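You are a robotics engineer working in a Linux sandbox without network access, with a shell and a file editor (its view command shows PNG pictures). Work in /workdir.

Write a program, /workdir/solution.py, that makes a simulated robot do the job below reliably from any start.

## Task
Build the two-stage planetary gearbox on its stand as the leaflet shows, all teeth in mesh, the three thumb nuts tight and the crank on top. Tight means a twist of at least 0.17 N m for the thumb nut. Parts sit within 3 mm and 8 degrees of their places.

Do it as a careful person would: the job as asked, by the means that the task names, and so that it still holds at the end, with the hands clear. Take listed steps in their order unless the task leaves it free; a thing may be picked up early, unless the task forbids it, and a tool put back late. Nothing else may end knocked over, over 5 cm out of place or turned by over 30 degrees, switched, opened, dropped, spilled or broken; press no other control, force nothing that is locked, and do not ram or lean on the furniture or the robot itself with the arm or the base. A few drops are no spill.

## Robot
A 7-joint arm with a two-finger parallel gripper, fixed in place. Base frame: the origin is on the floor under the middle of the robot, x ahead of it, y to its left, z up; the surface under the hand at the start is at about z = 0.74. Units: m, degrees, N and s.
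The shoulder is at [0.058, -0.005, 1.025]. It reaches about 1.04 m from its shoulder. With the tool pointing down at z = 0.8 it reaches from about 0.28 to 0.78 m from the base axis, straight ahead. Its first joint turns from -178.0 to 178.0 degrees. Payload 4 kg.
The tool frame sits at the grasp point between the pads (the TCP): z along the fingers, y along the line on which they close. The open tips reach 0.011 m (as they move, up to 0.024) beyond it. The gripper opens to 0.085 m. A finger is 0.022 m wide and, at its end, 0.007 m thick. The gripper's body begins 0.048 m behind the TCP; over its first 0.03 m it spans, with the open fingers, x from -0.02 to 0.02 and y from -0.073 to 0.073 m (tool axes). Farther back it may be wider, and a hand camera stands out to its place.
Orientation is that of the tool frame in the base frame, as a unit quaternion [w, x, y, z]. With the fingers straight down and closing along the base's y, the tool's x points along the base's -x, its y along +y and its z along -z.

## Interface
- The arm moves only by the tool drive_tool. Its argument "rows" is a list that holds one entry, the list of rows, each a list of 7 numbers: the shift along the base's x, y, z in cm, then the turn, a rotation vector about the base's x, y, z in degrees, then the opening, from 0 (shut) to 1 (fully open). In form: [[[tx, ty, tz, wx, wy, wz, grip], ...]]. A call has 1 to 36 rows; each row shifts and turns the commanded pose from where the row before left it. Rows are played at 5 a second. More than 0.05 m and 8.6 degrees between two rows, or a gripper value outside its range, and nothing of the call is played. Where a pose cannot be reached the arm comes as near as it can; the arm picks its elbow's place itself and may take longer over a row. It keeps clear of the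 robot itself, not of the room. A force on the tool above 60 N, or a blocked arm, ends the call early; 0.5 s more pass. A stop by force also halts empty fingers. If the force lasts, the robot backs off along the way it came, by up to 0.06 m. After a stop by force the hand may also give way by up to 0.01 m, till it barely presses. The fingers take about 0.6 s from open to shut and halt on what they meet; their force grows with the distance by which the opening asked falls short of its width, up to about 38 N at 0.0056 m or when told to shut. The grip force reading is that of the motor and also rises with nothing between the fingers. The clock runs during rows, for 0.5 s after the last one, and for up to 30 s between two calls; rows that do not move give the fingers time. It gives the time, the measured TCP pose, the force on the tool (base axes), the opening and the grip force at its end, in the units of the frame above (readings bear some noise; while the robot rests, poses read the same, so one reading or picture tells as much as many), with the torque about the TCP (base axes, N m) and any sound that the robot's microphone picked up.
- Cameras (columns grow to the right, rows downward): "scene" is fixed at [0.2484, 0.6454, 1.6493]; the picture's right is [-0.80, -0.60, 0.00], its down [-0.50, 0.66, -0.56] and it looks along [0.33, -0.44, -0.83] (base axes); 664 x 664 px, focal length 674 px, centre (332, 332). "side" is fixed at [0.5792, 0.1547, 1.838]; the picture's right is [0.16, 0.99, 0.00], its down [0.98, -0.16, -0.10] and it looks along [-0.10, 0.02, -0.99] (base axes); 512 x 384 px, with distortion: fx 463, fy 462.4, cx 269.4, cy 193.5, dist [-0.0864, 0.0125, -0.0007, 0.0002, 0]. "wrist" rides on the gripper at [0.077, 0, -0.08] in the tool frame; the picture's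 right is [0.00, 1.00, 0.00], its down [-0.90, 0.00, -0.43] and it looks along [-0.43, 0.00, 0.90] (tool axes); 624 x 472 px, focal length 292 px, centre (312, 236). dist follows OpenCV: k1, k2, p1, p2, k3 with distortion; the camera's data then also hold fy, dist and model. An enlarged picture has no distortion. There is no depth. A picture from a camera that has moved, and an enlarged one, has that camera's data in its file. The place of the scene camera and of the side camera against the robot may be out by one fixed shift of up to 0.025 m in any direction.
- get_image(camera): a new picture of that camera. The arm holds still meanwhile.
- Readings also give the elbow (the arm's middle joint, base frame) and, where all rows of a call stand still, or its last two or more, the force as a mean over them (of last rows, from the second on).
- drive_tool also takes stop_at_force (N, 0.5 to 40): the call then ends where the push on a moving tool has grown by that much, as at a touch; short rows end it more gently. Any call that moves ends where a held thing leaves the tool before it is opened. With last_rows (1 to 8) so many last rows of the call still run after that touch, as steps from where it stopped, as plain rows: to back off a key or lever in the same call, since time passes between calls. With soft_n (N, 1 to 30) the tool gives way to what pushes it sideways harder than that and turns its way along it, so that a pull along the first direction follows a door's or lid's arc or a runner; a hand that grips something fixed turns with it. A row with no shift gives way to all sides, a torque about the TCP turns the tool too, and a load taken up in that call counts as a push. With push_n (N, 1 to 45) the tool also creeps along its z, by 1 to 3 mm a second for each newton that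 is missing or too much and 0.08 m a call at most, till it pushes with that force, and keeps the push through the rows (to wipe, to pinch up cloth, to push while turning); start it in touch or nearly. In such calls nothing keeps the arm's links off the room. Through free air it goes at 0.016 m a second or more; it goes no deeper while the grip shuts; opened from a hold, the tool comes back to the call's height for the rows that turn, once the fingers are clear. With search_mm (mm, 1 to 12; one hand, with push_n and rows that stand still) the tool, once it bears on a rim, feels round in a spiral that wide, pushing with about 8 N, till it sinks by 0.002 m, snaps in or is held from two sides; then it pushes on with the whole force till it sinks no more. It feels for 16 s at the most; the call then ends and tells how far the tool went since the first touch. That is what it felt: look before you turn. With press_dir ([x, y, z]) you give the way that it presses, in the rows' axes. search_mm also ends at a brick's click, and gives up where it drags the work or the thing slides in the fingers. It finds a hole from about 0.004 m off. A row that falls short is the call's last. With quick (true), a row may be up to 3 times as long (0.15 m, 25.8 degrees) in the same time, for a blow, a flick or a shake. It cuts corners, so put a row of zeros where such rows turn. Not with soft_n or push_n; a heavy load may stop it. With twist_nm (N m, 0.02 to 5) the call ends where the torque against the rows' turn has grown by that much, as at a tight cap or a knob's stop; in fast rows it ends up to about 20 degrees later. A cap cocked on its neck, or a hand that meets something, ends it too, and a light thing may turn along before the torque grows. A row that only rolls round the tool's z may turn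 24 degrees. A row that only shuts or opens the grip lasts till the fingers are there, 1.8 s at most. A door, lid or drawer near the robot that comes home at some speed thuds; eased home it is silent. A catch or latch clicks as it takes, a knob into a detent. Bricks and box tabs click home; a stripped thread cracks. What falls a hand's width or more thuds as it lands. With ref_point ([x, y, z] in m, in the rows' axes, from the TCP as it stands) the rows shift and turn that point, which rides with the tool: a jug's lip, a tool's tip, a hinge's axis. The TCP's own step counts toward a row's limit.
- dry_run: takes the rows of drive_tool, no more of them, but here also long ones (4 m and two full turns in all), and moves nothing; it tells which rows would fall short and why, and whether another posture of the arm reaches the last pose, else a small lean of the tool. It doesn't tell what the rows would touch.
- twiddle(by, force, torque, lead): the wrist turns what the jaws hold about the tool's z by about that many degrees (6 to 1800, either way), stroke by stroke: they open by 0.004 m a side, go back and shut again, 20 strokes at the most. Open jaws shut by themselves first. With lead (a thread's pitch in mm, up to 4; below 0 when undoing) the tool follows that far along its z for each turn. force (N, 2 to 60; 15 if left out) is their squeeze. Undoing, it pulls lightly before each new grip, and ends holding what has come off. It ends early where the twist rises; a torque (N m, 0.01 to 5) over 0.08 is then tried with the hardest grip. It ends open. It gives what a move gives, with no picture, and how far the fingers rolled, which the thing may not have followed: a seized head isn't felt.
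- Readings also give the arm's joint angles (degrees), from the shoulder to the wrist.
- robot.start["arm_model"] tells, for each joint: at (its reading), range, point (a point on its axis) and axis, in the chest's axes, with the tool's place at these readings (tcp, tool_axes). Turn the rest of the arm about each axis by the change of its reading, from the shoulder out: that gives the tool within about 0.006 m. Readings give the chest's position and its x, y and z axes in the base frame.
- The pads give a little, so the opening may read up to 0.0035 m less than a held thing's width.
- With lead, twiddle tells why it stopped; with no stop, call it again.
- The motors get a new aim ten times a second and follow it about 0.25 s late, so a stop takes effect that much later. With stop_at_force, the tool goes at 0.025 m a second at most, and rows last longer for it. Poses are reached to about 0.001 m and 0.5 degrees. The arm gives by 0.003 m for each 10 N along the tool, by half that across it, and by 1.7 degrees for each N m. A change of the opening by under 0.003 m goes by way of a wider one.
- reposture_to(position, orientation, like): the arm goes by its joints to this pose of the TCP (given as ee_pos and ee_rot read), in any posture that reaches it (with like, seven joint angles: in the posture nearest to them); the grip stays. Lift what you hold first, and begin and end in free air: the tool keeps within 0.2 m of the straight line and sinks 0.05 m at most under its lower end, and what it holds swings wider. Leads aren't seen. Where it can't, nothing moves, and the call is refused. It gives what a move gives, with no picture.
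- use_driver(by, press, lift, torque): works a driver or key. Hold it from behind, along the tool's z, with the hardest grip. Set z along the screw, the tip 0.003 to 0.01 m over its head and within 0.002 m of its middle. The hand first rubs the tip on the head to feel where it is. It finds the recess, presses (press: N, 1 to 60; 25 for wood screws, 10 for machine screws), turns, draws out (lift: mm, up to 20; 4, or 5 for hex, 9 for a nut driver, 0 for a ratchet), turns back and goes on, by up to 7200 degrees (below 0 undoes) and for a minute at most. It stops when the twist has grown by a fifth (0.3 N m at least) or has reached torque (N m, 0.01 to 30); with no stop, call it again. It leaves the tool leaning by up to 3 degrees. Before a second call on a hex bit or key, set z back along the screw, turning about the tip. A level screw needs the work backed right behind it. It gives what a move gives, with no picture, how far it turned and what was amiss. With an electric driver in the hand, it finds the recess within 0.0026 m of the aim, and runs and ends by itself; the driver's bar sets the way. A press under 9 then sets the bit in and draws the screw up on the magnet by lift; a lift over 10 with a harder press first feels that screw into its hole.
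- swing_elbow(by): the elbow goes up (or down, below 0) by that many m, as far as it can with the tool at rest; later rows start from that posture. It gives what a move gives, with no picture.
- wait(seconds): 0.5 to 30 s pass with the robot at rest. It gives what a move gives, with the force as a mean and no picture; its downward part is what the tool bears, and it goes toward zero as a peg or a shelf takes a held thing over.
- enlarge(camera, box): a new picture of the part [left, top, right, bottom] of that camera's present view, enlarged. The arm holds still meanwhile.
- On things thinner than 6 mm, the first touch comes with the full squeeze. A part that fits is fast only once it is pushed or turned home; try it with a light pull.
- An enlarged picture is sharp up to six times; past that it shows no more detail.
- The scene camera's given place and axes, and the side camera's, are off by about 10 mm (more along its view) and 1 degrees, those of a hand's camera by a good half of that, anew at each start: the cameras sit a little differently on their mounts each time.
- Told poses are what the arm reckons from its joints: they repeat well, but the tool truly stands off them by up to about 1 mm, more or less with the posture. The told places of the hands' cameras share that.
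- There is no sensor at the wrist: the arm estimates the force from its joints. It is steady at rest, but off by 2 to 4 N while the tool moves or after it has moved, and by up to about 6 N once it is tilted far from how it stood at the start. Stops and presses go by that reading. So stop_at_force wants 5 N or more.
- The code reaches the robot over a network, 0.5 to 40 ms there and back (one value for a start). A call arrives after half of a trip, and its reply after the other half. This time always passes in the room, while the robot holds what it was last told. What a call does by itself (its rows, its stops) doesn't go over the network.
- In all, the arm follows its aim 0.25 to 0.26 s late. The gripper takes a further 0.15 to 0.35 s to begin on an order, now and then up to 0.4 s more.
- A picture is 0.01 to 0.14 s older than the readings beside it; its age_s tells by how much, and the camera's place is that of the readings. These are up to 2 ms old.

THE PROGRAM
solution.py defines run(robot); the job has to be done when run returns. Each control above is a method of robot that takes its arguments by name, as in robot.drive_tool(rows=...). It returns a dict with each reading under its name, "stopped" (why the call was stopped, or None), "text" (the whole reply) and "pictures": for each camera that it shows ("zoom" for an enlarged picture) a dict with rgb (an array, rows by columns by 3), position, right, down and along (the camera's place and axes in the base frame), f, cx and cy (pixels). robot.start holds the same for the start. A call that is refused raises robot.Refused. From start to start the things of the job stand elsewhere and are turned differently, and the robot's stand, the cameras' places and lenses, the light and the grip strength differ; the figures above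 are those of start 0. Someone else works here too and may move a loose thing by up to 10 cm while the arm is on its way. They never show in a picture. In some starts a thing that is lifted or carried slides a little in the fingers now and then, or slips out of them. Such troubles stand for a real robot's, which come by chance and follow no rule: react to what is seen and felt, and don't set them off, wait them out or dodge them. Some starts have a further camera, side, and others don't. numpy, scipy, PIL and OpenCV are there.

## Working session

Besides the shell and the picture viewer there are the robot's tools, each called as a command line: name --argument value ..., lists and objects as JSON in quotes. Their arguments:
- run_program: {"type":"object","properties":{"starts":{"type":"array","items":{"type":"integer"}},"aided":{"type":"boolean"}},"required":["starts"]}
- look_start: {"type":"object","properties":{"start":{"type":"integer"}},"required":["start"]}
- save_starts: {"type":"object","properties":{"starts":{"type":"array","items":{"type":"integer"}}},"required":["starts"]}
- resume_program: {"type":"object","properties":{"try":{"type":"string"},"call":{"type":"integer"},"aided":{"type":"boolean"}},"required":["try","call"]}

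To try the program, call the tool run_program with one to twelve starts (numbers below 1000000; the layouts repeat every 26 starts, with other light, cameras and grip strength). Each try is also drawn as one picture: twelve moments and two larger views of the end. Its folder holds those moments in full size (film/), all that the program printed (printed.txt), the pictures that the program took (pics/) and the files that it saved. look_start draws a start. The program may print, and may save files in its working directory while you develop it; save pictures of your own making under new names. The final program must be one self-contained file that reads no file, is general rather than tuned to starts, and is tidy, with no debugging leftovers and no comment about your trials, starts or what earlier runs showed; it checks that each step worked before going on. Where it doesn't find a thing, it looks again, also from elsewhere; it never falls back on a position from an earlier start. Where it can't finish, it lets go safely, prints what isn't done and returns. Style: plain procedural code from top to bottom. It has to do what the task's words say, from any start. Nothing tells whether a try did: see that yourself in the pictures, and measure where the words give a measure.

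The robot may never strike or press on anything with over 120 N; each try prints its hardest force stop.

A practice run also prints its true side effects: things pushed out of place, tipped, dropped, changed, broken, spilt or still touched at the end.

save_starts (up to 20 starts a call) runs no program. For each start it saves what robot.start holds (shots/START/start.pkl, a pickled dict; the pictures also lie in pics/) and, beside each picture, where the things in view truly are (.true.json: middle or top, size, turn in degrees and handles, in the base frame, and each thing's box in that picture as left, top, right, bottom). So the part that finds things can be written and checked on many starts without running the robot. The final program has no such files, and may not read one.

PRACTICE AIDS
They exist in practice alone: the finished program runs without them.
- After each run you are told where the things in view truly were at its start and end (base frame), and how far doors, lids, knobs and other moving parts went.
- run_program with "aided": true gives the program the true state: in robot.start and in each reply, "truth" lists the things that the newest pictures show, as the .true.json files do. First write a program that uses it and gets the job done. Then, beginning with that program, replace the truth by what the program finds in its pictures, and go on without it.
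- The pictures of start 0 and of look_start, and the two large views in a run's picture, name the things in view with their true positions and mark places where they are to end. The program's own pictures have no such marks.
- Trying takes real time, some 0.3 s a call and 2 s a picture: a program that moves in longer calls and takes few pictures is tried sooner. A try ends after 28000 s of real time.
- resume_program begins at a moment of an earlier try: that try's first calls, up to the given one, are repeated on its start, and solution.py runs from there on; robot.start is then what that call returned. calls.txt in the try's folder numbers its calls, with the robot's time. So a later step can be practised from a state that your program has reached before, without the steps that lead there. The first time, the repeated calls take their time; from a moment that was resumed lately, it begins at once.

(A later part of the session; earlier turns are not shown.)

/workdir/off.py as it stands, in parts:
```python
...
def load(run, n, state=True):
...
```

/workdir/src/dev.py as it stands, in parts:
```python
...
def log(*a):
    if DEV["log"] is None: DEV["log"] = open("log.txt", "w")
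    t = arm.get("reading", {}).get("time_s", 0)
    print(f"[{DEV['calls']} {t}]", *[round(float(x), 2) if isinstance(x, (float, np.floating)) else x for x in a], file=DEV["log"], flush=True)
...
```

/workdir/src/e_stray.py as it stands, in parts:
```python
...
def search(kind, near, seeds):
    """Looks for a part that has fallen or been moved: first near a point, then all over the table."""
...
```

run_program --starts '[78,79,80,81,82,83,84,85,86,87,88,90]'

```text
start 78: the program ran to its end; ended at 1546 s after 569 calls; force stops 0; side effects: none; picture: runs/016_start78/film.png
truly, at the start (base frame, m): planet gear middle [0.752, 0.423, 0.75], turned 27.0 degrees; planet gear middle [0.648, 0.568, 0.75], turned -42.0 degrees; planet gear middle [0.715, 0.522, 0.75], turned -15.0 degrees; planet carrier middle [0.41, 0.347, 0.752], turned -123.0 degrees; sun gear middle [0.583, 0.486, 0.755], turned 174.0 degrees; ring gear middle [0.602, 0.372, 0.745], turned -99.0 degrees; planet gear middle [0.677, -0.183, 0.75], turned 79.0 degrees; planet gear middle [0.521, -0.264, 0.75], turned 128.0 degrees; planet gear middle [0.712, -0.111, 0.75], turned 61.0 degrees; planet carrier middle [0.449, -0.048, 0.752], turned 11.0 degrees; sun gear middle [0.38, -0.152, 0.755], turned 46.0 degrees; ring gear middle [0.588, -0.044, 0.745], turned -87.0 degrees; spacer middle [0.485, 0.291, 0.75], turned 9.0 degrees; spacer middle [0.492, 0.377, 0.75], turned 100.0 degrees; spacer middle [0.594, 0.057, 0.75], turned 35.0 degrees; crank middle [0.446, 0.513, 0.757], turned -155.0 degrees
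truly, at the end (base frame, m): planet gear middle [0.58, 0.145, 0.811], turned -44.0 degrees; planet gear middle [0.535, 0.17, 0.811], turned -106.0 degrees; planet gear middle [0.58, 0.196, 0.811], turned 18.0 degrees; planet carrier middle [0.569, 0.177, 0.805], turned 150.0 degrees; sun gear middle [0.565, 0.17, 0.816], turned 150.0 degrees; ring gear middle [0.56, 0.162, 0.806], turned 150.0 degrees; planet gear middle [0.535, 0.17, 0.781], turned 107.0 degrees; planet gear middle [0.58, 0.144, 0.781], turned -166.0 degrees; planet gear middle [0.58, 0.196, 0.781], turned -133.0 degrees; planet carrier middle [0.569, 0.164, 0.775], turned 30.0 degrees; sun gear middle [0.565, 0.17, 0.786], turned -150.0 degrees; ring gear middle [0.575, 0.17, 0.776], turned -90.0 degrees; spacer middle [0.531, 0.23, 0.791], turned -17.0 degrees; spacer middle [0.632, 0.17, 0.791], turned 69.0 degrees; spacer middle [0.531, 0.111, 0.791], turned -46.0 degrees; crank middle [0.566, 0.168, 0.839], turned -90.0 degrees
The gearbox is built.

start 79: the program ran to its end; ended at 2438 s after 758 calls; force stops 0; side effects: none; picture: runs/016_start79/film.png
truly, at the start (base frame, m): planet gear middle [0.32, 0.751, 0.75], turned -22.0 degrees; planet gear middle [0.003, 0.558, 0.75], turned -158.0 degrees; planet gear middle [0.242, 0.729, 0.75], turned 78.0 degrees; planet carrier middle [0.16, 0.404, 0.752], turned -24.0 degrees; sun gear middle [0.095, 0.485, 0.755], turned 60.0 degrees; ring gear middle [0.28, 0.519, 0.745], turned -123.0 degrees; planet gear middle [0.744, 0.237, 0.75], turned 15.0 degrees; planet gear middle [0.653, 0.036, 0.75], turned 62.0 degrees; planet gear middle [0.657, 0.125, 0.75], turned -48.0 degrees; planet carrier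 middle [0.417, 0.135, 0.752], turned -118.0 degrees; sun gear middle [0.595, 0.013, 0.755], turned -152.0 degrees; ring gear middle [0.555, 0.255, 0.745], turned -145.0 degrees; spacer middle [0.25, 0.35, 0.75], turned -4.0 degrees; spacer middle [0.514, 0.144, 0.75], turned -41.0 degrees; spacer middle [0.458, 0.05, 0.75], turned 53.0 degrees; crank middle [0.12, 0.589, 0.757], turned -172.0 degrees
truly, at the end (base frame, m): planet gear middle [0.45, 0.371, 0.811], turned -91.0 degrees; planet gear middle [0.45, 0.371, 0.781], turned 88.0 degrees; planet gear middle [0.413, 0.407, 0.811], turned 91.0 degrees; planet carrier middle [0.416, 0.373, 0.775], turned -44.0 degrees; sun gear middle [0.421, 0.379, 0.816], turned -165.0 degrees; ring gear middle [0.424, 0.368, 0.776], turned -165.0 degrees; planet gear middle [0.399, 0.357, 0.811], turned 118.0 degrees; planet gear middle [0.4, 0.357, 0.781], turned 89.0 degrees; planet gear middle [0.413, 0.408, 0.781], turned 29.0 degrees; planet carrier middle [0.416, 0.373, 0.805], turned -45.0 degrees; sun gear middle [0.421, 0.379, 0.786], turned -105.0 degrees; ring gear middle [0.423, 0.368, 0.806], turned -165.0 degrees; spacer middle [0.438, 0.313, 0.791], turned 37.0 degrees; spacer middle [0.469, 0.427, 0.791], turned -14.0 degrees; spacer middle [0.355, 0.396, 0.791], turned 90.0 degrees; crank middle [0.423, 0.377, 0.839], turned -45.0 degrees
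The gearbox is built.

start 80: the program ran to its end; ended at 1654 s after 601 calls; force stops 0; side effects: none; picture: runs/016_start80/film.png
truly, at the start (base frame, m): planet gear middle [0.628, 0.592, 0.75], turned -113.0 degrees; planet gear middle [0.481, 0.456, 0.75], turned -8.0 degrees; planet gear middle [0.724, 0.444, 0.75], turned -164.0 degrees; planet carrier middle [0.455, 0.372, 0.752], turned -143.0 degrees; sun gear middle [0.49, 0.195, 0.755], turned 15.0 degrees; ring gear middle [0.595, 0.367, 0.745], turned 86.0 degrees; planet gear middle [0.752, -0.134, 0.75], turned -125.0 degrees; planet gear middle [0.759, -0.212, 0.75], turned -80.0 degrees; planet gear middle [0.57, -0.303, 0.75], turned -71.0 degrees; planet carrier middle [0.473, -0.084, 0.752], turned 72.0 degrees; sun gear middle [0.529, -0.182, 0.755], turned 31.0 degrees; ring gear middle [0.632, -0.062, 0.745], turned -94.0 degrees; spacer middle [0.476, 0.012, 0.75], turned 1.0 degrees; spacer middle [0.42, 0.256, 0.75], turned 19.0 degrees; spacer middle [0.535, -0.071, 0.75], turned -169.0 degrees; crank middle [0.567, 0.499, 0.757], turned -29.0 degrees
truly, at the end (base frame, m): planet gear middle [0.585, 0.17, 0.811], turned -166.0 degrees; planet gear middle [0.585, 0.17, 0.781], turned -105.0 degrees; planet gear middle [0.63, 0.144, 0.811], turned 45.0 degrees; planet carrier middle [0.618, 0.163, 0.805], turned 30.0 degrees; sun gear middle [0.615, 0.171, 0.816], turned -90.0 degrees; ring gear middle [0.609, 0.18, 0.806], turned 30.0 degrees; planet gear middle [0.63, 0.144, 0.781], turned -136.0 degrees; planet gear middle [0.629, 0.196, 0.811], turned 17.0 degrees; planet gear middle [0.63, 0.196, 0.781], turned 47.0 degrees; planet carrier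 middle [0.619, 0.164, 0.775], turned 29.0 degrees; sun gear middle [0.615, 0.17, 0.786], turned 90.0 degrees; ring gear middle [0.625, 0.17, 0.776], turned -90.0 degrees; spacer middle [0.581, 0.229, 0.791], turned 22.0 degrees; spacer middle [0.581, 0.111, 0.791], turned 6.0 degrees; spacer middle [0.683, 0.17, 0.791], turned -154.0 degrees; crank middle [0.615, 0.168, 0.839], turned -90.0 degrees
The gearbox is built.

start 81: the program ran to its end; ended at 2731 s after 1202 calls; force stops 0; side effects: gear spacer on the floor; picture: runs/016_start81/film.png
truly, at the start (base frame, m): planet gear middle [0.738, 0.292, 0.75], turned -9.0 degrees; planet gear middle [0.606, 0.293, 0.75], turned 168.0 degrees; planet gear middle [0.675, 0.303, 0.75], turned -32.0 degrees; planet carrier middle [0.432, 0.116, 0.752], turned -107.0 degrees; sun gear middle [0.513, 0.361, 0.755], turned 93.0 degrees; ring gear middle [0.565, 0.15, 0.745], turned 88.0 degrees; planet gear middle [0.475, -0.371, 0.75], turned 26.0 degrees; planet gear middle [0.477, -0.449, 0.75], turned 138.0 degrees; planet gear middle [0.585, -0.398, 0.75], turned 121.0 degrees; planet carrier middle [0.402, -0.232, 0.752], turned -100.0 degrees; sun gear middle [0.677, -0.331, 0.755], turned 116.0 degrees; ring gear middle [0.545, -0.213, 0.745], turned -84.0 degrees; spacer middle [0.493, 0.26, 0.75], turned -67.0 degrees; spacer middle [0.662, 0.237, 0.75], turned -110.0 degrees; spacer middle [0.4, -0.003, 0.75], turned -153.0 degrees; crank middle [0.434, 0.313, 0.757], turned -53.0 degrees
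truly, at the end (base frame, m): planet gear middle [0.738, 0.292, 0.75], turned -9.0 degrees; planet gear middle [0.581, -0.004, 0.781], turned -135.0 degrees; planet gear middle [0.675, 0.303, 0.75], turned -32.0 degrees; planet carrier middle [0.432, 0.116, 0.752], turned -107.0 degrees; sun gear middle [0.565, -0.03, 0.786], turned 89.0 degrees; ring gear middle [0.56, -0.021, 0.776], turned 30.0 degrees; planet gear middle [0.474, -0.372, 0.75], turned 7.0 degrees; planet gear middle [0.536, -0.03, 0.781], turned -103.0 degrees; planet gear middle [0.58, -0.056, 0.781], turned -13.0 degrees; planet carrier middle [0.558, -0.03, 0.775], turned -91.0 degrees; sun gear middle [0.623, -0.302, 0.755], turned 56.0 degrees; ring gear middle [0.544, -0.213, 0.745], turned -84.0 degrees; spacer middle [0.633, -0.03, 0.791], turned -66.0 degrees; spacer middle [0.531, 0.029, 0.791], turned 173.0 degrees; spacer middle [0.018, 0.628, 0.007], turned 85.0 degrees; crank middle [0.434, 0.313, 0.757], turned -53.0 degrees
Not done: spacer, carrier, ring, planet, planet, planet, sun, nut, nut, nut, crank

start 82: the program ran to its end; ended at 1330 s after 467 calls; force stops 0; side effects: none; picture: runs/016_start82/film.png
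truly, at the start (base frame, m): planet gear middle [0.403, 0.201, 0.75], turned 28.0 degrees; planet gear middle [0.76, 0.289, 0.75], turned 64.0 degrees; planet gear middle [0.56, 0.412, 0.75], turned 74.0 degrees; planet carrier middle [0.383, 0.294, 0.752], turned -155.0 degrees; sun gear middle [0.703, 0.417, 0.755], turned -61.0 degrees; ring gear middle [0.574, 0.29, 0.745], turned -87.0 degrees; planet gear middle [0.571, -0.278, 0.75], turned 99.0 degrees; planet gear middle [0.467, -0.351, 0.75], turned 24.0 degrees; planet gear middle [0.689, -0.289, 0.75], turned -30.0 degrees; planet carrier middle [0.413, -0.154, 0.752], turned -165.0 degrees; sun gear middle [0.487, -0.264, 0.755], turned -176.0 degrees; ring gear middle [0.567, -0.092, 0.745], turned 69.0 degrees; spacer middle [0.467, 0.328, 0.75], turned 51.0 degrees; spacer middle [0.436, -0.08, 0.75], turned 125.0 degrees; spacer middle [0.516, 0.182, 0.75], turned 118.0 degrees; crank middle [0.412, 0.456, 0.757], turned -132.0 degrees
truly, at the end (base frame, m): planet gear middle [0.58, 0.096, 0.811], turned 105.0 degrees; planet gear middle [0.58, 0.044, 0.811], turned 16.0 degrees; planet gear middle [0.535, 0.07, 0.811], turned 15.0 degrees; planet carrier middle [0.569, 0.076, 0.805], turned 151.0 degrees; sun gear middle [0.565, 0.07, 0.816], turned -89.0 degrees; ring gear middle [0.575, 0.07, 0.776], turned -90.0 degrees; planet gear middle [0.579, 0.096, 0.781], turned 136.0 degrees; planet gear middle [0.58, 0.044, 0.781], turned -16.0 degrees; planet gear middle [0.535, 0.07, 0.781], turned -15.0 degrees; planet carrier middle [0.557, 0.07, 0.775], turned -90.0 degrees; sun gear middle [0.565, 0.07, 0.786], turned -89.0 degrees; ring gear middle [0.56, 0.079, 0.806], turned 30.0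 degrees; spacer middle [0.531, 0.129, 0.791], turned -10.0 degrees; spacer middle [0.531, 0.011, 0.791], turned -97.0 degrees; spacer middle [0.633, 0.07, 0.791], turned 19.0 degrees; crank middle [0.565, 0.067, 0.839], turned -90.0 degrees
The gearbox is built.

start 83: the program ran to its end; ended at 3620 s after 957 calls; force stops 0; side effects: none; picture: runs/016_start83/film.png
truly, at the start (base frame, m): planet gear middle [0.568, -0.044, 0.75], turned -23.0 degrees; planet gear middle [0.679, -0.273, 0.75], turned 102.0 degrees; planet gear middle [0.683, -0.169, 0.75], turned -26.0 degrees; planet carrier middle [0.307, -0.29, 0.752], turned 50.0 degrees; sun gear middle [0.782, -0.269, 0.755], turned -119.0 degrees; ring gear middle [0.528, -0.279, 0.745], turned -134.0 degrees; planet gear middle [0.087, -0.633, 0.75], turned 133.0 degrees; planet gear middle [0.012, -0.69, 0.75], turned -128.0 degrees; planet gear middle [0.14, -0.67, 0.75], turned 30.0 degrees; planet carrier middle [0.116, -0.49, 0.752], turned 74.0 degrees; sun gear middle [0.203, -0.806, 0.755], turned -126.0 degrees; ring gear middle [0.219, -0.593, 0.745], turned -135.0 degrees; spacer middle [0.465, -0.077, 0.75], turned -83.0 degrees; spacer middle [0.629, -0.23, 0.75], turned -31.0 degrees; spacer middle [0.528, -0.005, 0.75], turned 24.0 degrees; crank middle [0.529, -0.122, 0.757], turned -33.0 degrees
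truly, at the end (base frame, m): planet gear middle [0.357, -0.399, 0.811], turned -149.0 degrees; planet gear middle [0.371, -0.449, 0.781], turned 32.0 degrees; planet gear middle [0.407, -0.413, 0.811], turned -59.0 degrees; planet carrier middle [0.376, -0.428, 0.805], turned -15.0 degrees; sun gear middle [0.378, -0.42, 0.786], turned -135.0 degrees; ring gear middle [0.386, -0.428, 0.776], turned -135.0 degrees; planet gear middle [0.37, -0.449, 0.811], turned 122.0 degrees; planet gear middle [0.357, -0.399, 0.781], turned -89.0 degrees; planet gear middle [0.408, -0.413, 0.781], turned -120.0 degrees; planet carrier middle [0.386, -0.418, 0.775], turned 105.0 degrees; sun gear middle [0.378, -0.421, 0.816], turned -135.0 degrees; ring gear middle [0.386, -0.428, 0.806], turned -135.0 degrees; spacer middle [0.396, -0.355, 0.791], turned 173.0 degrees; spacer middle [0.312, -0.439, 0.791], turned 80.0 degrees; spacer middle [0.427, -0.469, 0.791], turned -23.0 degrees; crank middle [0.376, -0.423, 0.839], turned -135.0 degrees
The gearbox is built.

start 84: the program ran to its end; ended at 1735 s after 631 calls; force stops 0; side effects: none; picture: runs/016_start84/film.png
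truly, at the start (base frame, m): planet gear middle [0.926, -0.04, 0.75], turned -123.0 degrees; planet gear middle [0.836, 0.052, 0.75], turned 38.0 degrees; planet gear middle [0.602, 0.113, 0.75], turned -129.0 degrees; planet carrier middle [0.547, 0.015, 0.752], turned 150.0 degrees; sun gear middle [0.742, 0.096, 0.755], turned 131.0 degrees; ring gear middle [0.711, -0.041, 0.745], turned -124.0 degrees; planet gear middle [0.224, -0.469, 0.75], turned -106.0 degrees; planet gear middle [0.173, -0.389, 0.75], turned 163.0 degrees; planet gear middle [0.333, -0.586, 0.75], turned -172.0 degrees; planet carrier middle [0.246, -0.286, 0.752], turned -114.0 degrees; sun gear middle [0.415, -0.119, 0.755], turned -129.0 degrees; ring gear middle [0.398, -0.354, 0.745], turned 168.0 degrees; spacer middle [0.676, 0.203, 0.75], turned 29.0 degrees; spacer middle [0.63, 0.039, 0.75], turned -96.0 degrees; spacer middle [0.63, -0.15, 0.75], turned 52.0 degrees; crank middle [0.714, 0.154, 0.757], turned 62.0 degrees
truly, at the end (base frame, m): planet gear middle [0.512, -0.238, 0.811], turned 150.0 degrees; planet gear middle [0.499, -0.188, 0.811], turned 179.0 degrees; planet gear middle [0.549, -0.201, 0.811], turned -153.0 degrees; planet carrier middle [0.515, -0.203, 0.805], turned -135.0 degrees; sun gear middle [0.52, -0.209, 0.816], turned 45.0 degrees; ring gear middle [0.528, -0.216, 0.806], turned -135.0 degrees; planet gear middle [0.548, -0.201, 0.781], turned 0.0 degrees; planet gear middle [0.498, -0.188, 0.781], turned -179.0 degrees; planet gear middle [0.512, -0.238, 0.781], turned -179.0 degrees; planet carrier middle [0.514, -0.204, 0.775], turned -135.0 degrees; sun gear middle [0.52, -0.209, 0.786], turned -75.0 degrees; ring gear middle [0.527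, -0.216, 0.776], turned -135.0 degrees; spacer middle [0.538, -0.143, 0.791], turned -88.0 degrees; spacer middle [0.568, -0.257, 0.791], turned -157.0 degrees; spacer middle [0.454, -0.227, 0.791], turned 166.0 degrees; crank middle [0.517, -0.211, 0.839], turned -135.0 degrees
The gearbox is built.

start 85: the program ran to its end; ended at 1723 s after 592 calls; force stops 0; side effects: none; picture: runs/016_start85/film.png
truly, at the start (base frame, m): planet gear middle [0.55, 0.579, 0.75], turned -81.0 degrees; planet gear middle [0.691, 0.587, 0.75], turned 78.0 degrees; planet gear middle [0.792, 0.576, 0.75], turned 134.0 degrees; planet carrier middle [0.511, 0.409, 0.752], turned 2.0 degrees; sun gear middle [0.424, 0.606, 0.755], turned -100.0 degrees; ring gear middle [0.64, 0.451, 0.745], turned 10.0 degrees; planet gear middle [0.461, 0.011, 0.75], turned -108.0 degrees; planet gear middle [0.65, -0.04, 0.75], turned -5.0 degrees; planet gear middle [0.749, 0.022, 0.75], turned 152.0 degrees; planet carrier middle [0.662, -0.125, 0.752], turned 18.0 degrees; sun gear middle [0.498, -0.076, 0.755], turned -69.0 degrees; ring gear middle [0.604, 0.084, 0.745], turned -101.0 degrees; spacer middle [0.433, 0.429, 0.75], turned -153.0 degrees; spacer middle [0.424, 0.486, 0.75], turned 55.0 degrees; spacer middle [0.454, 0.154, 0.75], turned 12.0 degrees; crank middle [0.493, 0.501, 0.757], turned 116.0 degrees
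truly, at the end (base frame, m): planet gear middle [0.631, 0.296, 0.811], turned -70.0 degrees; planet gear middle [0.585, 0.269, 0.811], turned 43.0 degrees; planet gear middle [0.631, 0.244, 0.811], turned 73.0 degrees; planet carrier middle [0.608, 0.269, 0.805], turned -90.0 degrees; sun gear middle [0.601, 0.293, 0.787], turned -6.0 degrees; ring gear middle [0.61, 0.279, 0.806], turned 30.0 degrees; planet gear middle [0.631, 0.296, 0.781], turned -73.0 degrees; planet gear middle [0.585, 0.27, 0.781], turned -167.0 degrees; planet gear middle [0.63, 0.244, 0.781], turned 167.0 degrees; planet carrier middle [0.619, 0.264, 0.775], turned 30.0 degrees; sun gear middle [0.615, 0.27, 0.786], turned -31.0 degrees; ring gear middle [0.626, 0.27, 0.776], turned -90.0 degrees; spacer middle [0.582, 0.211, 0.791], turned -140.0 degrees; spacer middle [0.581, 0.329, 0.791], turned 54.0 degrees; spacer middle [0.683, 0.27, 0.791], turned 12.0 degrees; crank middle [0.493, 0.501, 0.757], turned 116.0 degrees
Not done: sun, nut, nut, nut, crank

start 86: the program ran to its end; ended at 4434 s after 1688 calls; force stops 0; side effects: none; picture: runs/016_start86/film.png
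truly, at the start (base frame, m): planet gear middle [0.361, 0.551, 0.75], turned -11.0 degrees; planet gear middle [0.6, 0.512, 0.75], turned -18.0 degrees; planet gear middle [0.662, 0.462, 0.75], turned -40.0 degrees; planet carrier middle [0.408, 0.328, 0.752], turned -82.0 degrees; sun gear middle [0.563, 0.58, 0.755], turned 178.0 degrees; ring gear middle [0.53, 0.38, 0.745], turned -88.0 degrees; planet gear middle [0.65, -0.162, 0.75], turned 145.0 degrees; planet gear middle [0.394, -0.248, 0.75], turned 32.0 degrees; planet gear middle [0.537, -0.143, 0.75], turned 76.0 degrees; planet carrier middle [0.382, -0.064, 0.752], turned -86.0 degrees; sun gear middle [0.52, -0.216, 0.755], turned 27.0 degrees; ring gear middle [0.526, -0.014, 0.745], turned -88.0 degrees; spacer middle [0.34, 0.209, 0.75], turned -18.0 degrees; spacer middle [0.317, 0.144, 0.75], turned 0.0 degrees; spacer middle [0.419, 0.417, 0.75], turned -61.0 degrees; crank middle [0.475, 0.538, 0.757], turned 84.0 degrees
truly, at the end (base frame, m): planet gear middle [0.53, 0.196, 0.781], turned 13.0 degrees; planet gear middle [0.6, 0.512, 0.75], turned -18.0 degrees; planet gear middle [0.662, 0.462, 0.75], turned -40.0 degrees; planet carrier middle [0.508, 0.17, 0.805], turned -85.0 degrees; sun gear middle [0.563, 0.58, 0.755], turned 178.0 degrees; ring gear middle [0.526, 0.17, 0.806], turned -90.0 degrees; planet gear middle [0.531, 0.144, 0.781], turned 162.0 degrees; planet gear middle [0.504, 0.145, 0.782], turned -59.0 degrees; planet gear middle [0.485, 0.17, 0.781], turned 72.0 degrees; planet carrier middle [0.508, 0.17, 0.775], turned -90.0 degrees; sun gear middle [0.515, 0.17, 0.786], turned 31.0 degrees; ring gear middle [0.525, 0.17, 0.776], turned -90.0 degrees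; spacer middle [0.481, 0.23, 0.791], turned -40.0 degrees; spacer middle [0.481, 0.111, 0.791], turned 174.0 degrees; spacer middle [0.583, 0.17, 0.791], turned -94.0 degrees; crank middle [0.475, 0.538, 0.757], turned 84.0 degrees
Not done: planet, planet, planet, sun, nut, nut, nut, crank

start 87: the program ran to its end; ended at 2848 s after 675 calls; force stops 0; side effects: none; picture: runs/016_start87/film.png
truly, at the start (base frame, m): planet gear middle [0.754, 0.436, 0.75], turned -79.0 degrees; planet gear middle [0.456, 0.321, 0.75], turned 153.0 degrees; planet gear middle [0.691, 0.384, 0.75], turned 122.0 degrees; planet carrier middle [0.518, 0.205, 0.752], turned 88.0 degrees; sun gear middle [0.447, 0.248, 0.755], turned 59.0 degrees; ring gear middle [0.638, 0.234, 0.745], turned -93.0 degrees; planet gear middle [0.59, -0.348, 0.75], turned -86.0 degrees; planet gear middle [0.468, -0.329, 0.75], turned 17.0 degrees; planet gear middle [0.679, -0.378, 0.75], turned 10.0 degrees; planet carrier middle [0.502, -0.152, 0.752], turned -13.0 degrees; sun gear middle [0.512, -0.241, 0.755], turned -12.0 degrees; ring gear middle [0.638, -0.194, 0.745], turned -87.0 degrees; spacer middle [0.463, -0.017, 0.75], turned 162.0 degrees; spacer middle [0.601, -0.095, 0.75], turned 70.0 degrees; spacer middle [0.511, -0.084, 0.75], turned 171.0 degrees; crank middle [0.512, 0.413, 0.757], turned 9.0 degrees
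truly, at the end (base frame, m): planet gear middle [0.629, -0.006, 0.811], turned -75.0 degrees; planet gear middle [0.585, 0.021, 0.781], turned 82.0 degrees; planet gear middle [0.631, 0.045, 0.811], turned -166.0 degrees; planet carrier middle [0.618, 0.013, 0.805], turned 28.0 degrees; sun gear middle [0.615, 0.02, 0.816], turned 28.0 degrees; ring gear middle [0.61, 0.011, 0.806], turned 149.0 degrees; planet gear middle [0.629, -0.007, 0.781], turned -128.0 degrees; planet gear middle [0.631, 0.045, 0.781], turned 171.0 degrees; planet gear middle [0.585, 0.021, 0.811], turned 15.0 degrees; planet carrier middle [0.618, 0.013, 0.775], turned 28.0 degrees; sun gear middle [0.615, 0.02, 0.786], turned 21.0 degrees; ring gear middle [0.625, 0.02, 0.776], turned -90.0 degrees; spacer middle [0.683, 0.02, 0.791], turned 164.0 degrees; spacer middle [0.581, -0.039, 0.791], turned 68.0 degrees; spacer middle [0.581, 0.079, 0.791], turned 104.0 degrees; crank middle [0.615, 0.017, 0.839], turned -92.0 degrees
The gearbox is built.

start 88: the program ran to its end; ended at 2087 s after 835 calls; force stops 0; side effects: none; picture: runs/016_start88/film.png
truly, at the start (base frame, m): planet gear middle [0.466, 0.533, 0.75], turned -14.0 degrees; planet gear middle [0.49, 0.447, 0.75], turned -97.0 degrees; planet gear middle [0.361, 0.494, 0.75], turned 78.0 degrees; planet carrier middle [0.277, 0.182, 0.752], turned -112.0 degrees; sun gear middle [0.27, 0.319, 0.755], turned 163.0 degrees; ring gear middle [0.447, 0.319, 0.745], turned -45.0 degrees; planet gear middle [0.873, 0.049, 0.75], turned 172.0 degrees; planet gear middle [0.572, -0.092, 0.75], turned 39.0 degrees; planet gear middle [0.617, -0.056, 0.75], turned -121.0 degrees; planet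 carrier middle [0.821, -0.149, 0.752], turned -108.0 degrees; sun gear middle [0.84, -0.047, 0.755], turned -153.0 degrees; ring gear middle [0.744, 0.024, 0.745], turned -45.0 degrees; spacer middle [0.568, -0.013, 0.75], turned 81.0 degrees; spacer middle [0.363, 0.412, 0.75], turned 18.0 degrees; spacer middle [0.62, 0.062, 0.75], turned -144.0 degrees; crank middle [0.261, 0.451, 0.757], turned 70.0 degrees
truly, at the end (base frame, m): planet gear middle [0.54, 0.146, 0.811], turned -21.0 degrees; planet gear middle [0.592, 0.158, 0.781], turned 92.0 degrees; planet gear middle [0.556, 0.196, 0.811], turned 97.0 degrees; planet carrier middle [0.561, 0.174, 0.775], turned -166.0 degrees; sun gear middle [0.562, 0.166, 0.786], turned 133.0 degrees; ring gear middle [0.565, 0.156, 0.806], turned -165.0 degrees; planet gear middle [0.591, 0.157, 0.811], turned 152.0 degrees; planet gear middle [0.555, 0.196, 0.781], turned 60.0 degrees; planet gear middle [0.541, 0.145, 0.781], turned -118.0 degrees; planet carrier middle [0.557, 0.161, 0.805], turned -48.0 degrees; sun gear middle [0.562, 0.167, 0.816], turned -117.0 degrees; ring gear middle [0.57, 0.174, 0.776], turned -45.0 degrees; spacer middle [0.61, 0.215, 0.791], turned 114.0 degrees; spacer middle [0.497, 0.184, 0.791], turned 142.0 degrees; spacer middle [0.58, 0.101, 0.791], turned -142.0 degrees; crank middle [0.261, 0.451, 0.757], turned 70.0 degrees
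Not done: nut, nut, nut, crank

start 90: the program ran to its end; ended at 2825 s after 837 calls; force stops 0; side effects: none; picture: runs/016_start90/film.png
truly, at the start (base frame, m): planet gear middle [0.293, 0.76, 0.75], turned -140.0 degrees; planet gear middle [0.122, 0.566, 0.75], turned -126.0 degrees; planet gear middle [0.332, 0.679, 0.75], turned 170.0 degrees; planet carrier middle [0.166, 0.443, 0.752], turned 48.0 degrees; sun gear middle [0.268, 0.287, 0.755], turned -45.0 degrees; ring gear middle [0.285, 0.504, 0.745], turned -135.0 degrees; planet gear middle [0.459, 0.177, 0.75], turned 22.0 degrees; planet gear middle [0.577, 0.061, 0.75], turned 33.0 degrees; planet gear middle [0.703, 0.223, 0.75], turned -129.0 degrees; planet carrier middle [0.389, 0.223, 0.752], turned 28.0 degrees; sun gear middle [0.704, 0.092, 0.755], turned 176.0 degrees; ring gear middle [0.576, 0.259, 0.745], turned -35.0 degrees; spacer middle [0.327, 0.286, 0.75], turned -16.0 degrees; spacer middle [0.312, 0.247, 0.75], turned 24.0 degrees; spacer middle [0.045, 0.513, 0.75], turned -81.0 degrees; crank middle [0.162, 0.651, 0.757], turned 58.0 degrees
truly, at the end (base frame, m): planet gear middle [0.4, 0.357, 0.811], turned 178.0 degrees; planet gear middle [0.45, 0.371, 0.781], turned 148.0 degrees; planet gear middle [0.45, 0.371, 0.811], turned 119.0 degrees; planet carrier middle [0.416, 0.373, 0.775], turned -44.0 degrees; sun gear middle [0.421, 0.378, 0.816], turned 136.0 degrees; ring gear middle [0.423, 0.369, 0.806], turned -165.0 degrees; planet gear middle [0.4, 0.357, 0.781], turned 28.0 degrees; planet gear middle [0.413, 0.407, 0.811], turned 58.0 degrees; planet gear middle [0.413, 0.407, 0.781], turned -3.0 degrees; planet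 carrier middle [0.428, 0.376, 0.805], turned 76.0 degrees; sun gear middle [0.421, 0.378, 0.786], turned -104.0 degrees; ring gear middle [0.428, 0.385, 0.776], turned -45.0 degrees; spacer middle [0.469, 0.427, 0.791], turned -11.0 degrees; spacer middle [0.438, 0.313, 0.791], turned -145.0 degrees; spacer middle [0.355, 0.396, 0.791], turned -115.0 degrees; crank middle [0.423, 0.377, 0.839], turned -44.0 degrees
The gearbox is built.
```

```bash
cd /workdir; cat > ev.py <<'E'
import sys,re
# one line of events per run
for run in sys.argv[1:]:
    out=[]
    for l in open(run+'/log.txt'):
        t=l.split()
        if len(t)<3: continue
        if t[2]=='INJECT': out.append('\n  INJ '+t[3]+'@'+t[0][1:])
        elif t[2]=='LOST' and not (out and 'INJ' in out[-1]): out.append('\n  LOST '+t[3]+'@'+t[0][1:])
        elif t[2]=='STRAY':
            p=re.search(r'\[([^\[\]]*)\] tipped',l)[1].split()
            out.append(f"({float(p[0]):.0f},{float(p[1]):.0f},{float(p[2]):.0f} t{float(t[-1]):.0f})" if float(t[4])>0.55 else '-')
        elif t[2]=='NO': out.append('NOPLAN')
        elif t[2]=='ASIDE': out.append('A')
        elif t[2]=='PICK': out.append('p')
        elif t[2]=='POSTURE' and t[3]=='to': out.append('POST')
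        elif t[2]=='CHECKPOINT': out.append('|')
        elif 'Error' in l: out.append(l)
    s=' '.join(out); s=re.sub(r'(- ){4,}',lambda m:f'-x{len(m[0])//2} ',s); s=re.sub(r'(p \| ?)+','. ',s)
    print(run,s)
E
python3 ev.py runs/016_* | cut -c1-330
```

```text
runs/016_start78 | . p 
  INJ planet@91 (-9,-326,-23 t0) . p 
  INJ planet@145 (-9,-315,-23 t0) . p 
  INJ sun@177 (-7,-23,12 t47) p 
  LOST sun@194 (-22,-20,16 t40) p A . p 
  INJ carrier@298 (0,0,30 t0) | . p A . p A . p A . p A . p 
  INJ nut@484 (-89,-239,-22 t1) . 
runs/016_start79 | . p 
  INJ planet@116 (-6,-140,-16 t23) . p . p A . p A p 
  INJ planet@296 (-16,-42,48 t0) . p A . p 
  INJ sun@359 - - - NOPLAN - - - NOPLAN - (-8,14,59 t118) p A (-7,193,-3 t119) p A (-11,211,-22 t0) . p (-34,59,49 t2) | . 
runs/016_start80 | . p 
  INJ planet@104 (-31,0,16 t10) . p 
  INJ carrier@215 (-27,40,19 t0) . p 
  INJ ring@248 (-3,36,33 t24) p A . p A . p A . p A p 
  INJ planet@374 (100,178,-4 t135) p A (17,164,-23 t0) . p 
  INJ sun@432 (-125,25,-23 t0) . p 
  INJ crank@556 (1,17,63 t25) p A . 
runs/016_start81 POST | . p 
  INJ planet@84 (16,-87,16 t180) p A (-151,-127,-6 t90) p A (-150,-119,-23 t1) . p 
  INJ planet@167 (-90,-342,-23 t0) . p 
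  INJ sun@218 (106,-115,-3 t120) p A (59,-271,-23 t0) . p 
  INJ spacer@276 -x20 . NOPLAN -x22 NOPLAN -x20 NOPLAN -x20 NOPLAN
runs/016_start82 | . p 
  INJ planet@111 (16,-48,18 t0) . p 
  INJ spacer@160 (29,36,18 t0) . p 
  INJ spacer@192 (-127,-84,-23 t0) . p A . p A . 
runs/016_start83 | . p 
  INJ planet@78 (14,-76,-3 t0) . p A . p 
  INJ spacer@195 -x5 (118,299,-17 t90) p A (74,299,-16 t90) p A (65,292,-23 t0) . p 
  INJ spacer@332 (-59,326,-16 t89) p A (-1,332,-23 t0) . p 
  INJ carrier@391 (-24,11,27 t55) p A . p 
  INJ planet@472 (-80,25,-4 t0) . p A . p 
  INJ nut@547 (-170,-132,-23 t0) p (68,0,48 t1) (68,0,49 t0) | p A p 
  INJ nut@700 (-179,7,-10 t180) p A (-147,-25,-10 t90) p A p (-34,59,48 t1) (-34,59,48 t0) | p A . p 
  INJ crank@929 (-114,323,-23 t0) . 
runs/016_start84 POST | . p A p 
  INJ carrier@217 - (-101,-61,6 t155) p A (-74,-178,-0 t104) p A (-73,-179,-23 t0) . p 
  INJ planet@326 (-170,278,-23 t0) . p A p 
  LOST planet@374 (-10,316,-23 t0) p 
  LOST planet@392 (-18,182,-23 t0) . p A . p 
  INJ sun@455 (-58,368,-22 t0) p 
  LOST sun@473 (-173,133,-23 t0) . p A . p 
  INJ crank@603 (-119,398,-22 t0) . 
runs/016_start85 | . p 
  INJ planet@83 (26,-74,13 t90) p A (45,-163,-23 t0) . p 
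  INJ carrier@241 - (-119,-33,-14 t22) . p A . p A . p A . p 
  INJ sun@392 (-19,31,13 t42) NOPLAN (-19,31,13 t42) NOPLAN (-19,31,13 t42) NOPLAN (-19,31,13 t42) NOPLAN (-19,31,13 t43) NOPLAN - (-19,31,13 t42) NOPLAN (-19,31,13 t42) NOPLAN (-19,31,13 t42) NOPLAN (-19,31,13 t42) NOPLAN (-19,31,13 t42) NOPLAN (-19,31,13 t42) NOPLAN (-19,31,13 t42) NOPLAN (-19,31,13 t42) NOPLAN (-19,31,13 t42)
runs/016_start86 | . p 
  INJ planet@104 (-22,-43,19 t0) . p 
  INJ planet@137 (-110,-373,-22 t1) . p . p 
  INJ spacer@188 - - (-175,41,-22 t0) -x4 POST - - (-175,41,-22 t0) -x9 (-258,-46,94 t62) p - - - (-92,248,-22 t0) -x11 (-174,40,-22 t0) - (-257,-47,97 t62) p -x19 . NOPLAN -x15 POST - - POST -x5 NOPLAN -x22 NOPLAN (-16,-28,1 t0) p (-16,-28,0 t1) p A . p 
  INJ carrier@1447 (-33,59,36 t30) . p 
  INJ planet@1496 (-20,-31,19 t95) NOPLAN (-20,-31,19 t95) NOPLAN (-20,-31,20 t95) NOPLAN (-20,-31,20 t96) NOPLAN (-20,-31,19 t96) NOPLAN (-20,-31,19 t96) NOPLAN (-20,-31,20 t96) NOPLAN (-20,-31,19 t95) NOPLAN (-20,-30,19 t96) NOPLAN (-20,-31,19 t96) NOPLAN (-20,-30,20 t96) NOPLAN (-20,-31,19 t96) NOPLAN (-20,-31,19 t96) NOPLAN 
runs/016_start87 | . p 
  INJ planet@77 (-14,-43,19 t0) . p 
  INJ carrier@213 (-21,41,19 t0) p A . p 
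  INJ ring@263 (-1,61,18 t27) . p A . p A . p A . p (68,-0,49 t0) | p (-34,59,49 t1) | p (-34,-59,49 t0) | p 
  INJ crank@661 (-1,0,61 t0) |
runs/016_start88 | p A . p 
  INJ planet@100 (-115,-197,-23 t0) . p 
  INJ planet@133 (146,250,-23 t0) p (159,386,-23 t1) . p 
  INJ planet@188 (74,153,-3 t135) p A (-93,152,-23 t0) . p 
  LOST spacer@283 (-9,205,-23 t0) p A . p A p 
  INJ carrier@368 (-0,0,30 t0) | p 
  LOST ring@388 (30,199,-23 t0) . p 
  INJ planet@420 (113,270,-23 t0) . p 
  LOST planet@453 (78,328,-23 t1) p 
  INJ planet@470 (112,109,-4 t135) p A (89,132,-3 t180) p A (73,172,-6 t90) p A (77,165,-23 t1) . p A . p A . p 
  INJ nut@640 (-17,-34,12 t91) NOPLAN (-18,-34,13 t92) NOPLAN (-17,-34,12 t91) NOPLAN (-17,-34,13 t91) NOPLAN (-9,-19,12 t89) NOPLAN (-17,-34,12 t90) NOPLAN (-17,-34,13 t90) NOPLAN (-18,-34,13 t91) NOPLAN (-17,-34,13 t92) NOPLAN (-17,-34,13 t91) NOPLAN (-17,-34,13 t90) NOPLAN (-18,-34,13 t90) NOPLAN (-17,-34,12 t90) NOPLAN (-17,
runs/016_start90 | . p 
  INJ planet@76 (-10,-16,17 t90) p A (1,-157,-23 t0) . p 
  INJ spacer@217 -x4 (-43,-77,3 t90) p A (-70,-153,-16 t89) p A . p 
  INJ carrier@322 - (-107,-5,-9 t21) p A . p 
  INJ ring@380 - (7,14,40 t26) p A . p 
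  INJ planet@449 (10,-46,48 t0) . p A . p A . p 
  INJ sun@545 (-146,2,-4 t120) p A (-159,-145,-23 t0) . p 
  INJ nut@606 (37,-73,9 t179) p A (34,-161,-10 t90) p A p (68,-0,48 t1) | . p 
  INJ crank@809 (5,382,-23 t0) . 
```

```bash
cd /workdir; grep -n "" runs/016_start87/log.txt | sed -n '/PICK nut/,/CHECKPOINT nut/p' | head -50 | grep -v "option\|travel" | cut -c1-230; for s in 78 79 80 82 83 84 87 90; do echo $s $(grep "SEATED nut" runs/016_start$s/log.txt | awk '{print $5}'); done
```

```text
531:[398 734.3] PICK nut [-143.25   45.49  -22.9 ] tipped 0 hand [0. 0.] width 24.5 room 11.03 cost 0.14
533:[400 737.0]   fit close nut 0.78 [470.94  62.74 739.39] yaw -8.72 lean [ 0. -0.]
534:[400 737.0]    moved [ 0.49 -1.41  0.08]
535:[402 740.5]    at grip [ 0.21 -0.47 -0.1 ] [ 0.11  0.01 -0.09]
536:[403 742.0]    gripped 24.8 [-1.5, -0.6, 1.4]
537:[404 743.9] PLACE nut room 6.76 roll -1.66 heading -0.09
539:[408 749.9]    free 0.87 [ 0.35 -0.43  0.99] [-1.69  0.75  0.5 ]
540:[408 749.9]   fit held nut 0.7 [ -0.59  -0.09 -28.62] yaw -15.57 lean [-0.24  0.58]
541:[408 749.9]    in hand [-0.38 -0.09  0.09] [-0.13  0.57 -0.67]
542:[408 749.9]   fit base stand 0.86 [613.47  18.84 762.5 ] yaw 0.16 lean [0. 0.]
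543:[408 749.9]    stand off [-0.36 -0.21  0.29]
544:[409 752.2]    above [-0.17  0.19 16.58] [-0.13  0.   -0.27] phase 0.0 [-1.4, 0.2, 1.6]
545:[411 755.1]    down [-0.37 -0.01  6.08] [-0.13  0.12  0.18] [-1.1, -1.6, -1.5] [0.23, -0.21, 0.01]
546:[412 755.1]    ! twiddle {'by': 1800.0, 'lead': 1.0, 'torque': 0.3} fingers rolled: 900.0 | strokes: 6 [0.682, 0.0193, 0.8441] [-1.4, 0.2, 1.5] 0.04
547:[413 817.2]   fit base stand 0.86 [613.98  18.54 762.6 ] yaw 0.23 lean [-0. -0.]
548:[413 817.2]    stand off [ 0.16 -0.52  0.38]
549:[413 817.2]   fit built nut 0.89 [681.92  19.47 814.25] yaw -5.24 lean [ 0.06 -0.09]
550:[413 817.2] SEATED nut 0.89 [0.1  0.22 4.43] lean 0.11
551:[415 820.7]    ! twiddle {'by': 1162.627930865172, 'lead': 1.0, 'torque': 0.3} fingers rolled: 790.0 | strokes: 5 [0.6822, 0.0192, 0.8416] [-0.4, 0.4, -1.2] 0.04
552:[416 880.7]   fit base stand 0.9 [614.06  18.57 762.5 ] yaw 0.28 lean [-0.01 -0.  ]
553:[416 880.7]    stand off [ 0.24 -0.49  0.29]
554:[416 880.7]   fit built nut 0.9 [681.93  19.53 812.02] yaw 6.37 lean [-0.05 -0.14]
555:[416 880.7] SEATED nut 0.9 [0.11 0.29 2.2 ] lean 0.15
556:[418 884.1]    ! twiddle {'by': 359.8608751464217, 'lead': 1.0, 'torque': 0.3} fingers rolled: 360.0 | strokes: 3 [0.6824, 0.0188, 0.8411] [0.3, 0.8, 0.9] 0.04
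557:[419 915.8]   fit base stand 0.91 [613.78  19.03 762.32] yaw 0.24 lean [-0.  0.]
558:[419 915.8]    stand off [-0.04 -0.03  0.1 ]
559:[419 915.8]   fit built nut 0.88 [681.88  19.11 811.16] yaw 6.75 lean [-0.12  0.03]
560:[419 915.8] SEATED nut 0.88 [ 0.06 -0.14  1.34] lean 0.13
561:[421 917.2]    ! twiddle {'by': 250.0, 'lead': 1.0, 'torque': 0.3} fingers rolled: 250.0 | strokes: 2 [0.6821, 0.0193, 0.8393] [-1.2, 0.6, -0.1] 0.04
562:[422 938.0]   fit base stand 0.86 [613.75  18.61 762.72] yaw 0.27 lean [-0. -0.]
563:[422 938.0]    stand off [-0.07 -0.45  0.5 ]
564:[422 938.0]   fit built nut 0.92 [682.07  19.42 810.53] yaw -5.91 lean [ 0.1  -0.05]
565:[422 938.0] SEATED nut 0.92 [0.24 0.18 0.71] lean 0.12
566:[424 941.4]    ! twiddle {'by': 250.0, 'lead': 1.0, 'torque': 0.3} fingers rolled: 250.0 | strokes: 4 [0.6826, 0.0191, 0.84] [-0.9, 0.5, 2.5] 0.04
567:[425 975.1]   fit base stand 0.9 [613.53  18.89 762.44] yaw 0.25 lean [-0.  0.]
568:[425 975.1]    stand off [-0.29 -0.17  0.23]
569:[425 975.1]   fit built nut 0.89 [681.99  19.6  810.34] yaw -8.63 lean [0.02 0.11]
570:[425 975.1] SEATED nut 0.89 [0.17 0.35 0.52] lean 0.11
571:[427 977.0]    ! twiddle {'by': 250.0, 'lead': 1.0, 'torque': 0.3} fingers rolled: 250.0 | strokes: 2 [0.6815, 0.0193, 0.8395] [-0.4, -0.8, 1.3] 0.04
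572:[428 1000.9]   fit base stand 0.86 [614.04  18.58 762.65] yaw 0.28 lean [-0. -0.]
573:[428 1000.9]    stand off [ 0.22 -0.48  0.43]
574:[428 1000.9]   fit built nut 0.92 [682.02  19.4  810.57] yaw -10.05 lean [ 0.01 -0.09]
575:[428 1000.9] SEATED nut 0.92 [0.2  0.15 0.75] lean 0.09
576:[430 1004.3]    ! twiddle {'by': 250.0, 'lead': 1.0, 'torque': 0.3} fingers rolled: 250.0 | strokes: 2 [0.6805, 0.0175, 0.8402] [-0.9, -0.6, 1.7] 0.04
577:[431 1026.9]   fit base stand 0.86 [614.04  18.77 762.55] yaw 0.28 lean [-0.01  0.  ]
578:[431 1026.9]    stand off [ 0.21 -0.29  0.33]
579:[431 1026.9]   fit built nut 0.92 [681.93  19.42 810.69] yaw -11.29 lean [ 0.   -0.09]
580:[431 1026.9] SEATED nut 0.92 [0.1  0.17 0.88] lean 0.09
78 0.87 0.85 0.87 0.83 0.88 0.8 0.8 0.87 0.82 0.84 0.84 0.87
79 0.86 0.85 0.85 0.86 0.84 0.84 0.84 0.87 0.85 0.86 0.85 0.85 0.84 0.82 0.87 0.87 0.87 0.82 0.87 0.88 0.84 0.83 0.83 0.82
80 0.89 0.83 0.89 0.86 0.8 0.88 0.88 0.92 0.84 0.89 0.89 0.84
82 0.95 0.95 0.93 0.95 0.88 0.87 0.96 0.92 0.9 0.88 0.81 0.89
83 0.79 0.89 0.85 0.89 0.92 0.91 0.88 0.9 0.89 0.87 0.88 0.83 0.87 0.87 0.88 0.82 0.82 0.81 0.82 0.82 0.8 0.81 0.89 0.82 0.88 0.8 0.86 0.88 0.89 0.89 0.84 0.86 0.82 0.85 0.83 0.86 0.81 0.8 0.88 0.82 0.87 0.87 0.88 0.89 0.88 0.87 0.87 0.88 0.85 0.89 0.81 0.83 0.87 0.82 0.88 0.89 0.82 0.82 0.92
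84 0.89 0.9 0.87 0.88 0.85 0.85 0.92 0.94 0.87 0.86 0.86
87 0.89 0.9 0.88 0.92 0.89 0.92 0.92 0.92 0.82 0.92 0.87 0.81 0.88 0.91 0.9 0.86 0.85 0.83 0.83 0.87 0.87 0.87 0.85 0.8 0.89 0.89 0.88 0.87 0.89 0.89 0.91 0.91 0.78 0.91 0.89 0.89 0.9 0.86 0.82 0.81 0.91 0.85 0.89 0.87 0.9 0.87 0.88 0.87 0.86 0.85 0.86 0.82 0.82 0.89 0.88 0.93
90 0.92 0.92 0.91 0.9 0.92 0.91 0.87 0.92 0.89 0.92 0.87 0.85 0.9 0.92 0.94 0.94 0.94 0.91 0.94 0.91 0.95 0.9 0.89 0.86 0.93 0.92 0.88 0.89 0.92
```

```bash
cd /workdir; for s in 87 83 79 90 78 80 82 84; do echo == $s; grep -E "twiddle|SEATED nut|last stroke|CHECKPOINT nut" runs/016_start$s/log.txt | python3 -c "
import sys,re
o=[]
for l in sys.stdin:
    if 'SEATED' in l: o.append('z'+re.search(r'\[([^\[\]]*)\] lean',l)[1].split()[2][:4])
    elif 'twiddle' in l:
        r=re.search(r'rolled: (\S+)',l)[1]; o.append(('T' if 'twist' in l else 'H' if 'too hard' in l else 'S' if 'stopped' in l else 'r')+r[:-2])
    elif 'last' in l: o.append('LAST '+re.search(r'stroke \[(.*?)\]',l)[1].split()[2]+(' stop' if 'None' not in l else ''))
    else: o.append('\n')
print(' '.join(o))"; done; grep -h twiddle runs/016_start87/log.txt | grep -v "fingers rolled: [0-9.]* | strokes: [0-9]* \[" | cut -c1-420 | head -4; grep -h gripped runs/016_start87/log.txt | head -2;  python3 - <<'E'
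import pickle,glob
for s in (87,83,79,90,78,80,82,84):
    g=[]
    for f in sorted(glob.glob(f'/workdir/runs/016_start{s}/v*.pkl'))[:80]:
        d=pickle.load(open(f,'rb'))
        if d['arm']['held']: g.append(d['reading']['gripper_force'])
    print(s,g[:5])
E
```

```text
== 87
r900 z4.43 r790 z2.2 r360 z1.34 r250 z0.71 r250 z0.52 r250 z0.75 r250 z0.88 r250 z0.76 r250 z0.54 r250 z0.73 r250 z0.48 r250 z1.1 r250 z0.57 r250 z0.82 r250 z0.66 r250 z0.6 r250 z0.56 r250 z0.6 r250 z0.53 r250 z0.66 T149 z0.72 LAST 0.18 
 r850 z4.27 r810 z2.42 r438 z1.06 r250 z1.05 r250 z1.05 r250 z1.06 r250 z1.05 r250 z0.92 r250 z0.99 r250 z1.03 r250 z0.93 r250 z1.89 r250 z1.27 r250 z0.93 r250 z0.97 r250 z0.96 T128 z0.5 LAST 0.23 
 r980 z4.2 r810 z2.04 r302 z0.89 r250 z1.26 r250 z1.01 r250 z1.05 r250 z1.17 r250 z1.1 r250 z1.12 r250 z1.09 r250 z1.01 r250 z1.56 r250 z0.7 r250 z0.96 r250 z0.98 r250 z0.99 r250 z1.04 T91 z1.7 LAST 0.16 

== 83
r910 z4.18 r800 z2.1 r324 z0.96 r250 z0.58 r250 z0.63 r250 z0.73 r250 z0.66 r250 z0.81 r250 z0.87 r250 z0.78 r250 z0.73 r250 z0.8 r250 z0.58 r250 z0.72 r250 z0.69 r250 z0.76 r250 z0.67 r250 z0.61 r250 z0.62 r250 z0.62 r250 z0.72 r250 z0.69 r250 z0.65 r250 z1.22 T128 z0.67 LAST 0.15 
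 r1030 z3.91 r820 z2.24 r376 z1.34 r250 z0.9 r250 z0.82 r250 z0.79 r250 z0.8 r250 z0.65 r250 z0.82 r250 z0.82 r250 z0.72 r250 z1.13 r250 z0.67 r250 z0.7 r250 z0.67 r250 z0.71 r250 z0.68 r250 z0.62 r250 z0.67 r250 z0.78 r250 z0.66 r250 z0.71 r250 z0.64 T98 z0.91 r250 z0.9 T105 z0.34 LAST -0.01 
 r1000 z4.19 r810 z1.79 r250 z0.82 r250 z0.92 r250 z0.88 r250 z0.66 r250 z0.67 T142 z1.03 LAST 0.1 

== 79
r910 z4.22 r800 z1.91 r257 z1.25 r250 z0.78 T77 z1.34 LAST 0.01 
 r860 z4.8 r810 z2.62 r513 z0.31 r250 z1.12 r250 z1.17 r250 z1.01 r250 z0.96 r250 z0.33 r250 z1.07 r250 z0.95 r250 z0.94 r250 z1.8 r250 z1.2 r250 z0.91 T114 z0.15 LAST 0.14 
 r990 z4.4 r820 z2.01 r291 z0.27 T160 z0.25 LAST 0.02 

== 90
r910 z4.56 r800 z2.17 r349 z1.18 r250 z0.81 r250 z0.81 r250 z0.93 r250 z0.87 r250 z0.74 r250 z0.78 r250 z0.86 r250 z1.34 r250 z1.05 r250 z1.24 r250 z1.12 r250 z0.96 r250 z0.87 r250 z0.81 r250 z1.06 r250 z1.2 r250 z1.03 r250 z1.08 T45 z1.22 LAST 0.14 
 r1030 z4.48 r810 z2.4 T350 z1.04 LAST -0.02 
 r990 z4.41 r820 z2.15 r342 z1.26 T37 z1.48 LAST 0.12 

== 78
r890 z4.2 r790 z2. r290 z1.42 T212 z1.19 LAST 0.09 
 r1010 z4.09 r810 z2.08 r316 z0.25 T32 z0.36 LAST 0.13 stop 
 r790 z4.81 r820 z2.46 r453 z1.33 T137 z0.49 LAST 0.19 

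== 80
r880 z4.58 r790 z2.38 r426 z1.46 T95 z0.92 LAST 0.12 stop 
 r830 z4.81 r800 z2.63 r516 z0.65 T47 z0.49 LAST 0.05 stop 
 r970 z4.37 r810 z2.14 r339 z1.09 T72 z0.89 LAST 0.22 stop 

== 82
r900 z4.16 r800 z1.9 r252 z1.23 T214 z0.85 LAST 0.1 
 r850 z4.79 r820 z2.6 r502 z0.68 T27 z0.73 LAST 0.08 
 r990 z4.55 r820 z2.21 r364 z1.57 T71 z1.07 LAST 0.1 

== 84
r900 z4.33 r800 z2.06 r309 z1.42 T165 z0.88 LAST -0.26 stop 
 r1020 z4.35 r810 z2. r287 z0.78 T69 z0.81 LAST -0.17 stop 
 r980 z4.52 r820 z2.28 T352 z0.87 LAST -0.05 stop 

[485 1414.4]    ! twiddle {'by': 250.0, 'lead': 1.0, 'torque': 0.3} fingers rolled: 149.0 | strokes: 3 | stopped: the twist at the wrist rose to the torque asked for [0.6828, 0.0188, 0.84] [-0.7, -0.8, 0.8] 0.04
[566 2098.4]    ! twiddle {'by': 250.0, 'lead': 1.0, 'torque': 0.3} fingers rolled: 128.0 | strokes: 4 | stopped: the twist at the wrist rose to the torque asked for [0.5805, 0.0786, 0.8397] [-1.4, 0.1, 1.1] 0.04
[648 2744.3]    ! twiddle {'by': 250.0, 'lead': 1.0, 'torque': 0.3} fingers rolled: 91.0 | strokes: 4 | stopped: the twist at the wrist rose to the torque asked for [0.5805, -0.0393, 0.8403] [-0.6, -0.9, 0.9] 0.04
[39 81.8]    gripped 14.0 [-0.7, -0.7, 1.2]
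[57 111.2]    gripped 14.8 [-1.4, -0.9, 1.7]
87 [22.8, 22.4, 22.6, 22.5, 22.9]
83 [21.3, 22.4, 21.8, 21.3, 21.4]
79 [23.2, 23.6, 23.9, 23.9, 24.0]
90 [24.8, 25.6, 24.8, 24.5, 25.2]
78 [36.8, 36.5, 36.3, 37.1, 36.6]
80 [38.8, 38.5, 39.3, 38.9, 39.2]
82 [39.1, 39.2, 39.0, 39.3, 38.7]
84 [41.9, 41.8, 42.0, 41.9, 41.7]
```

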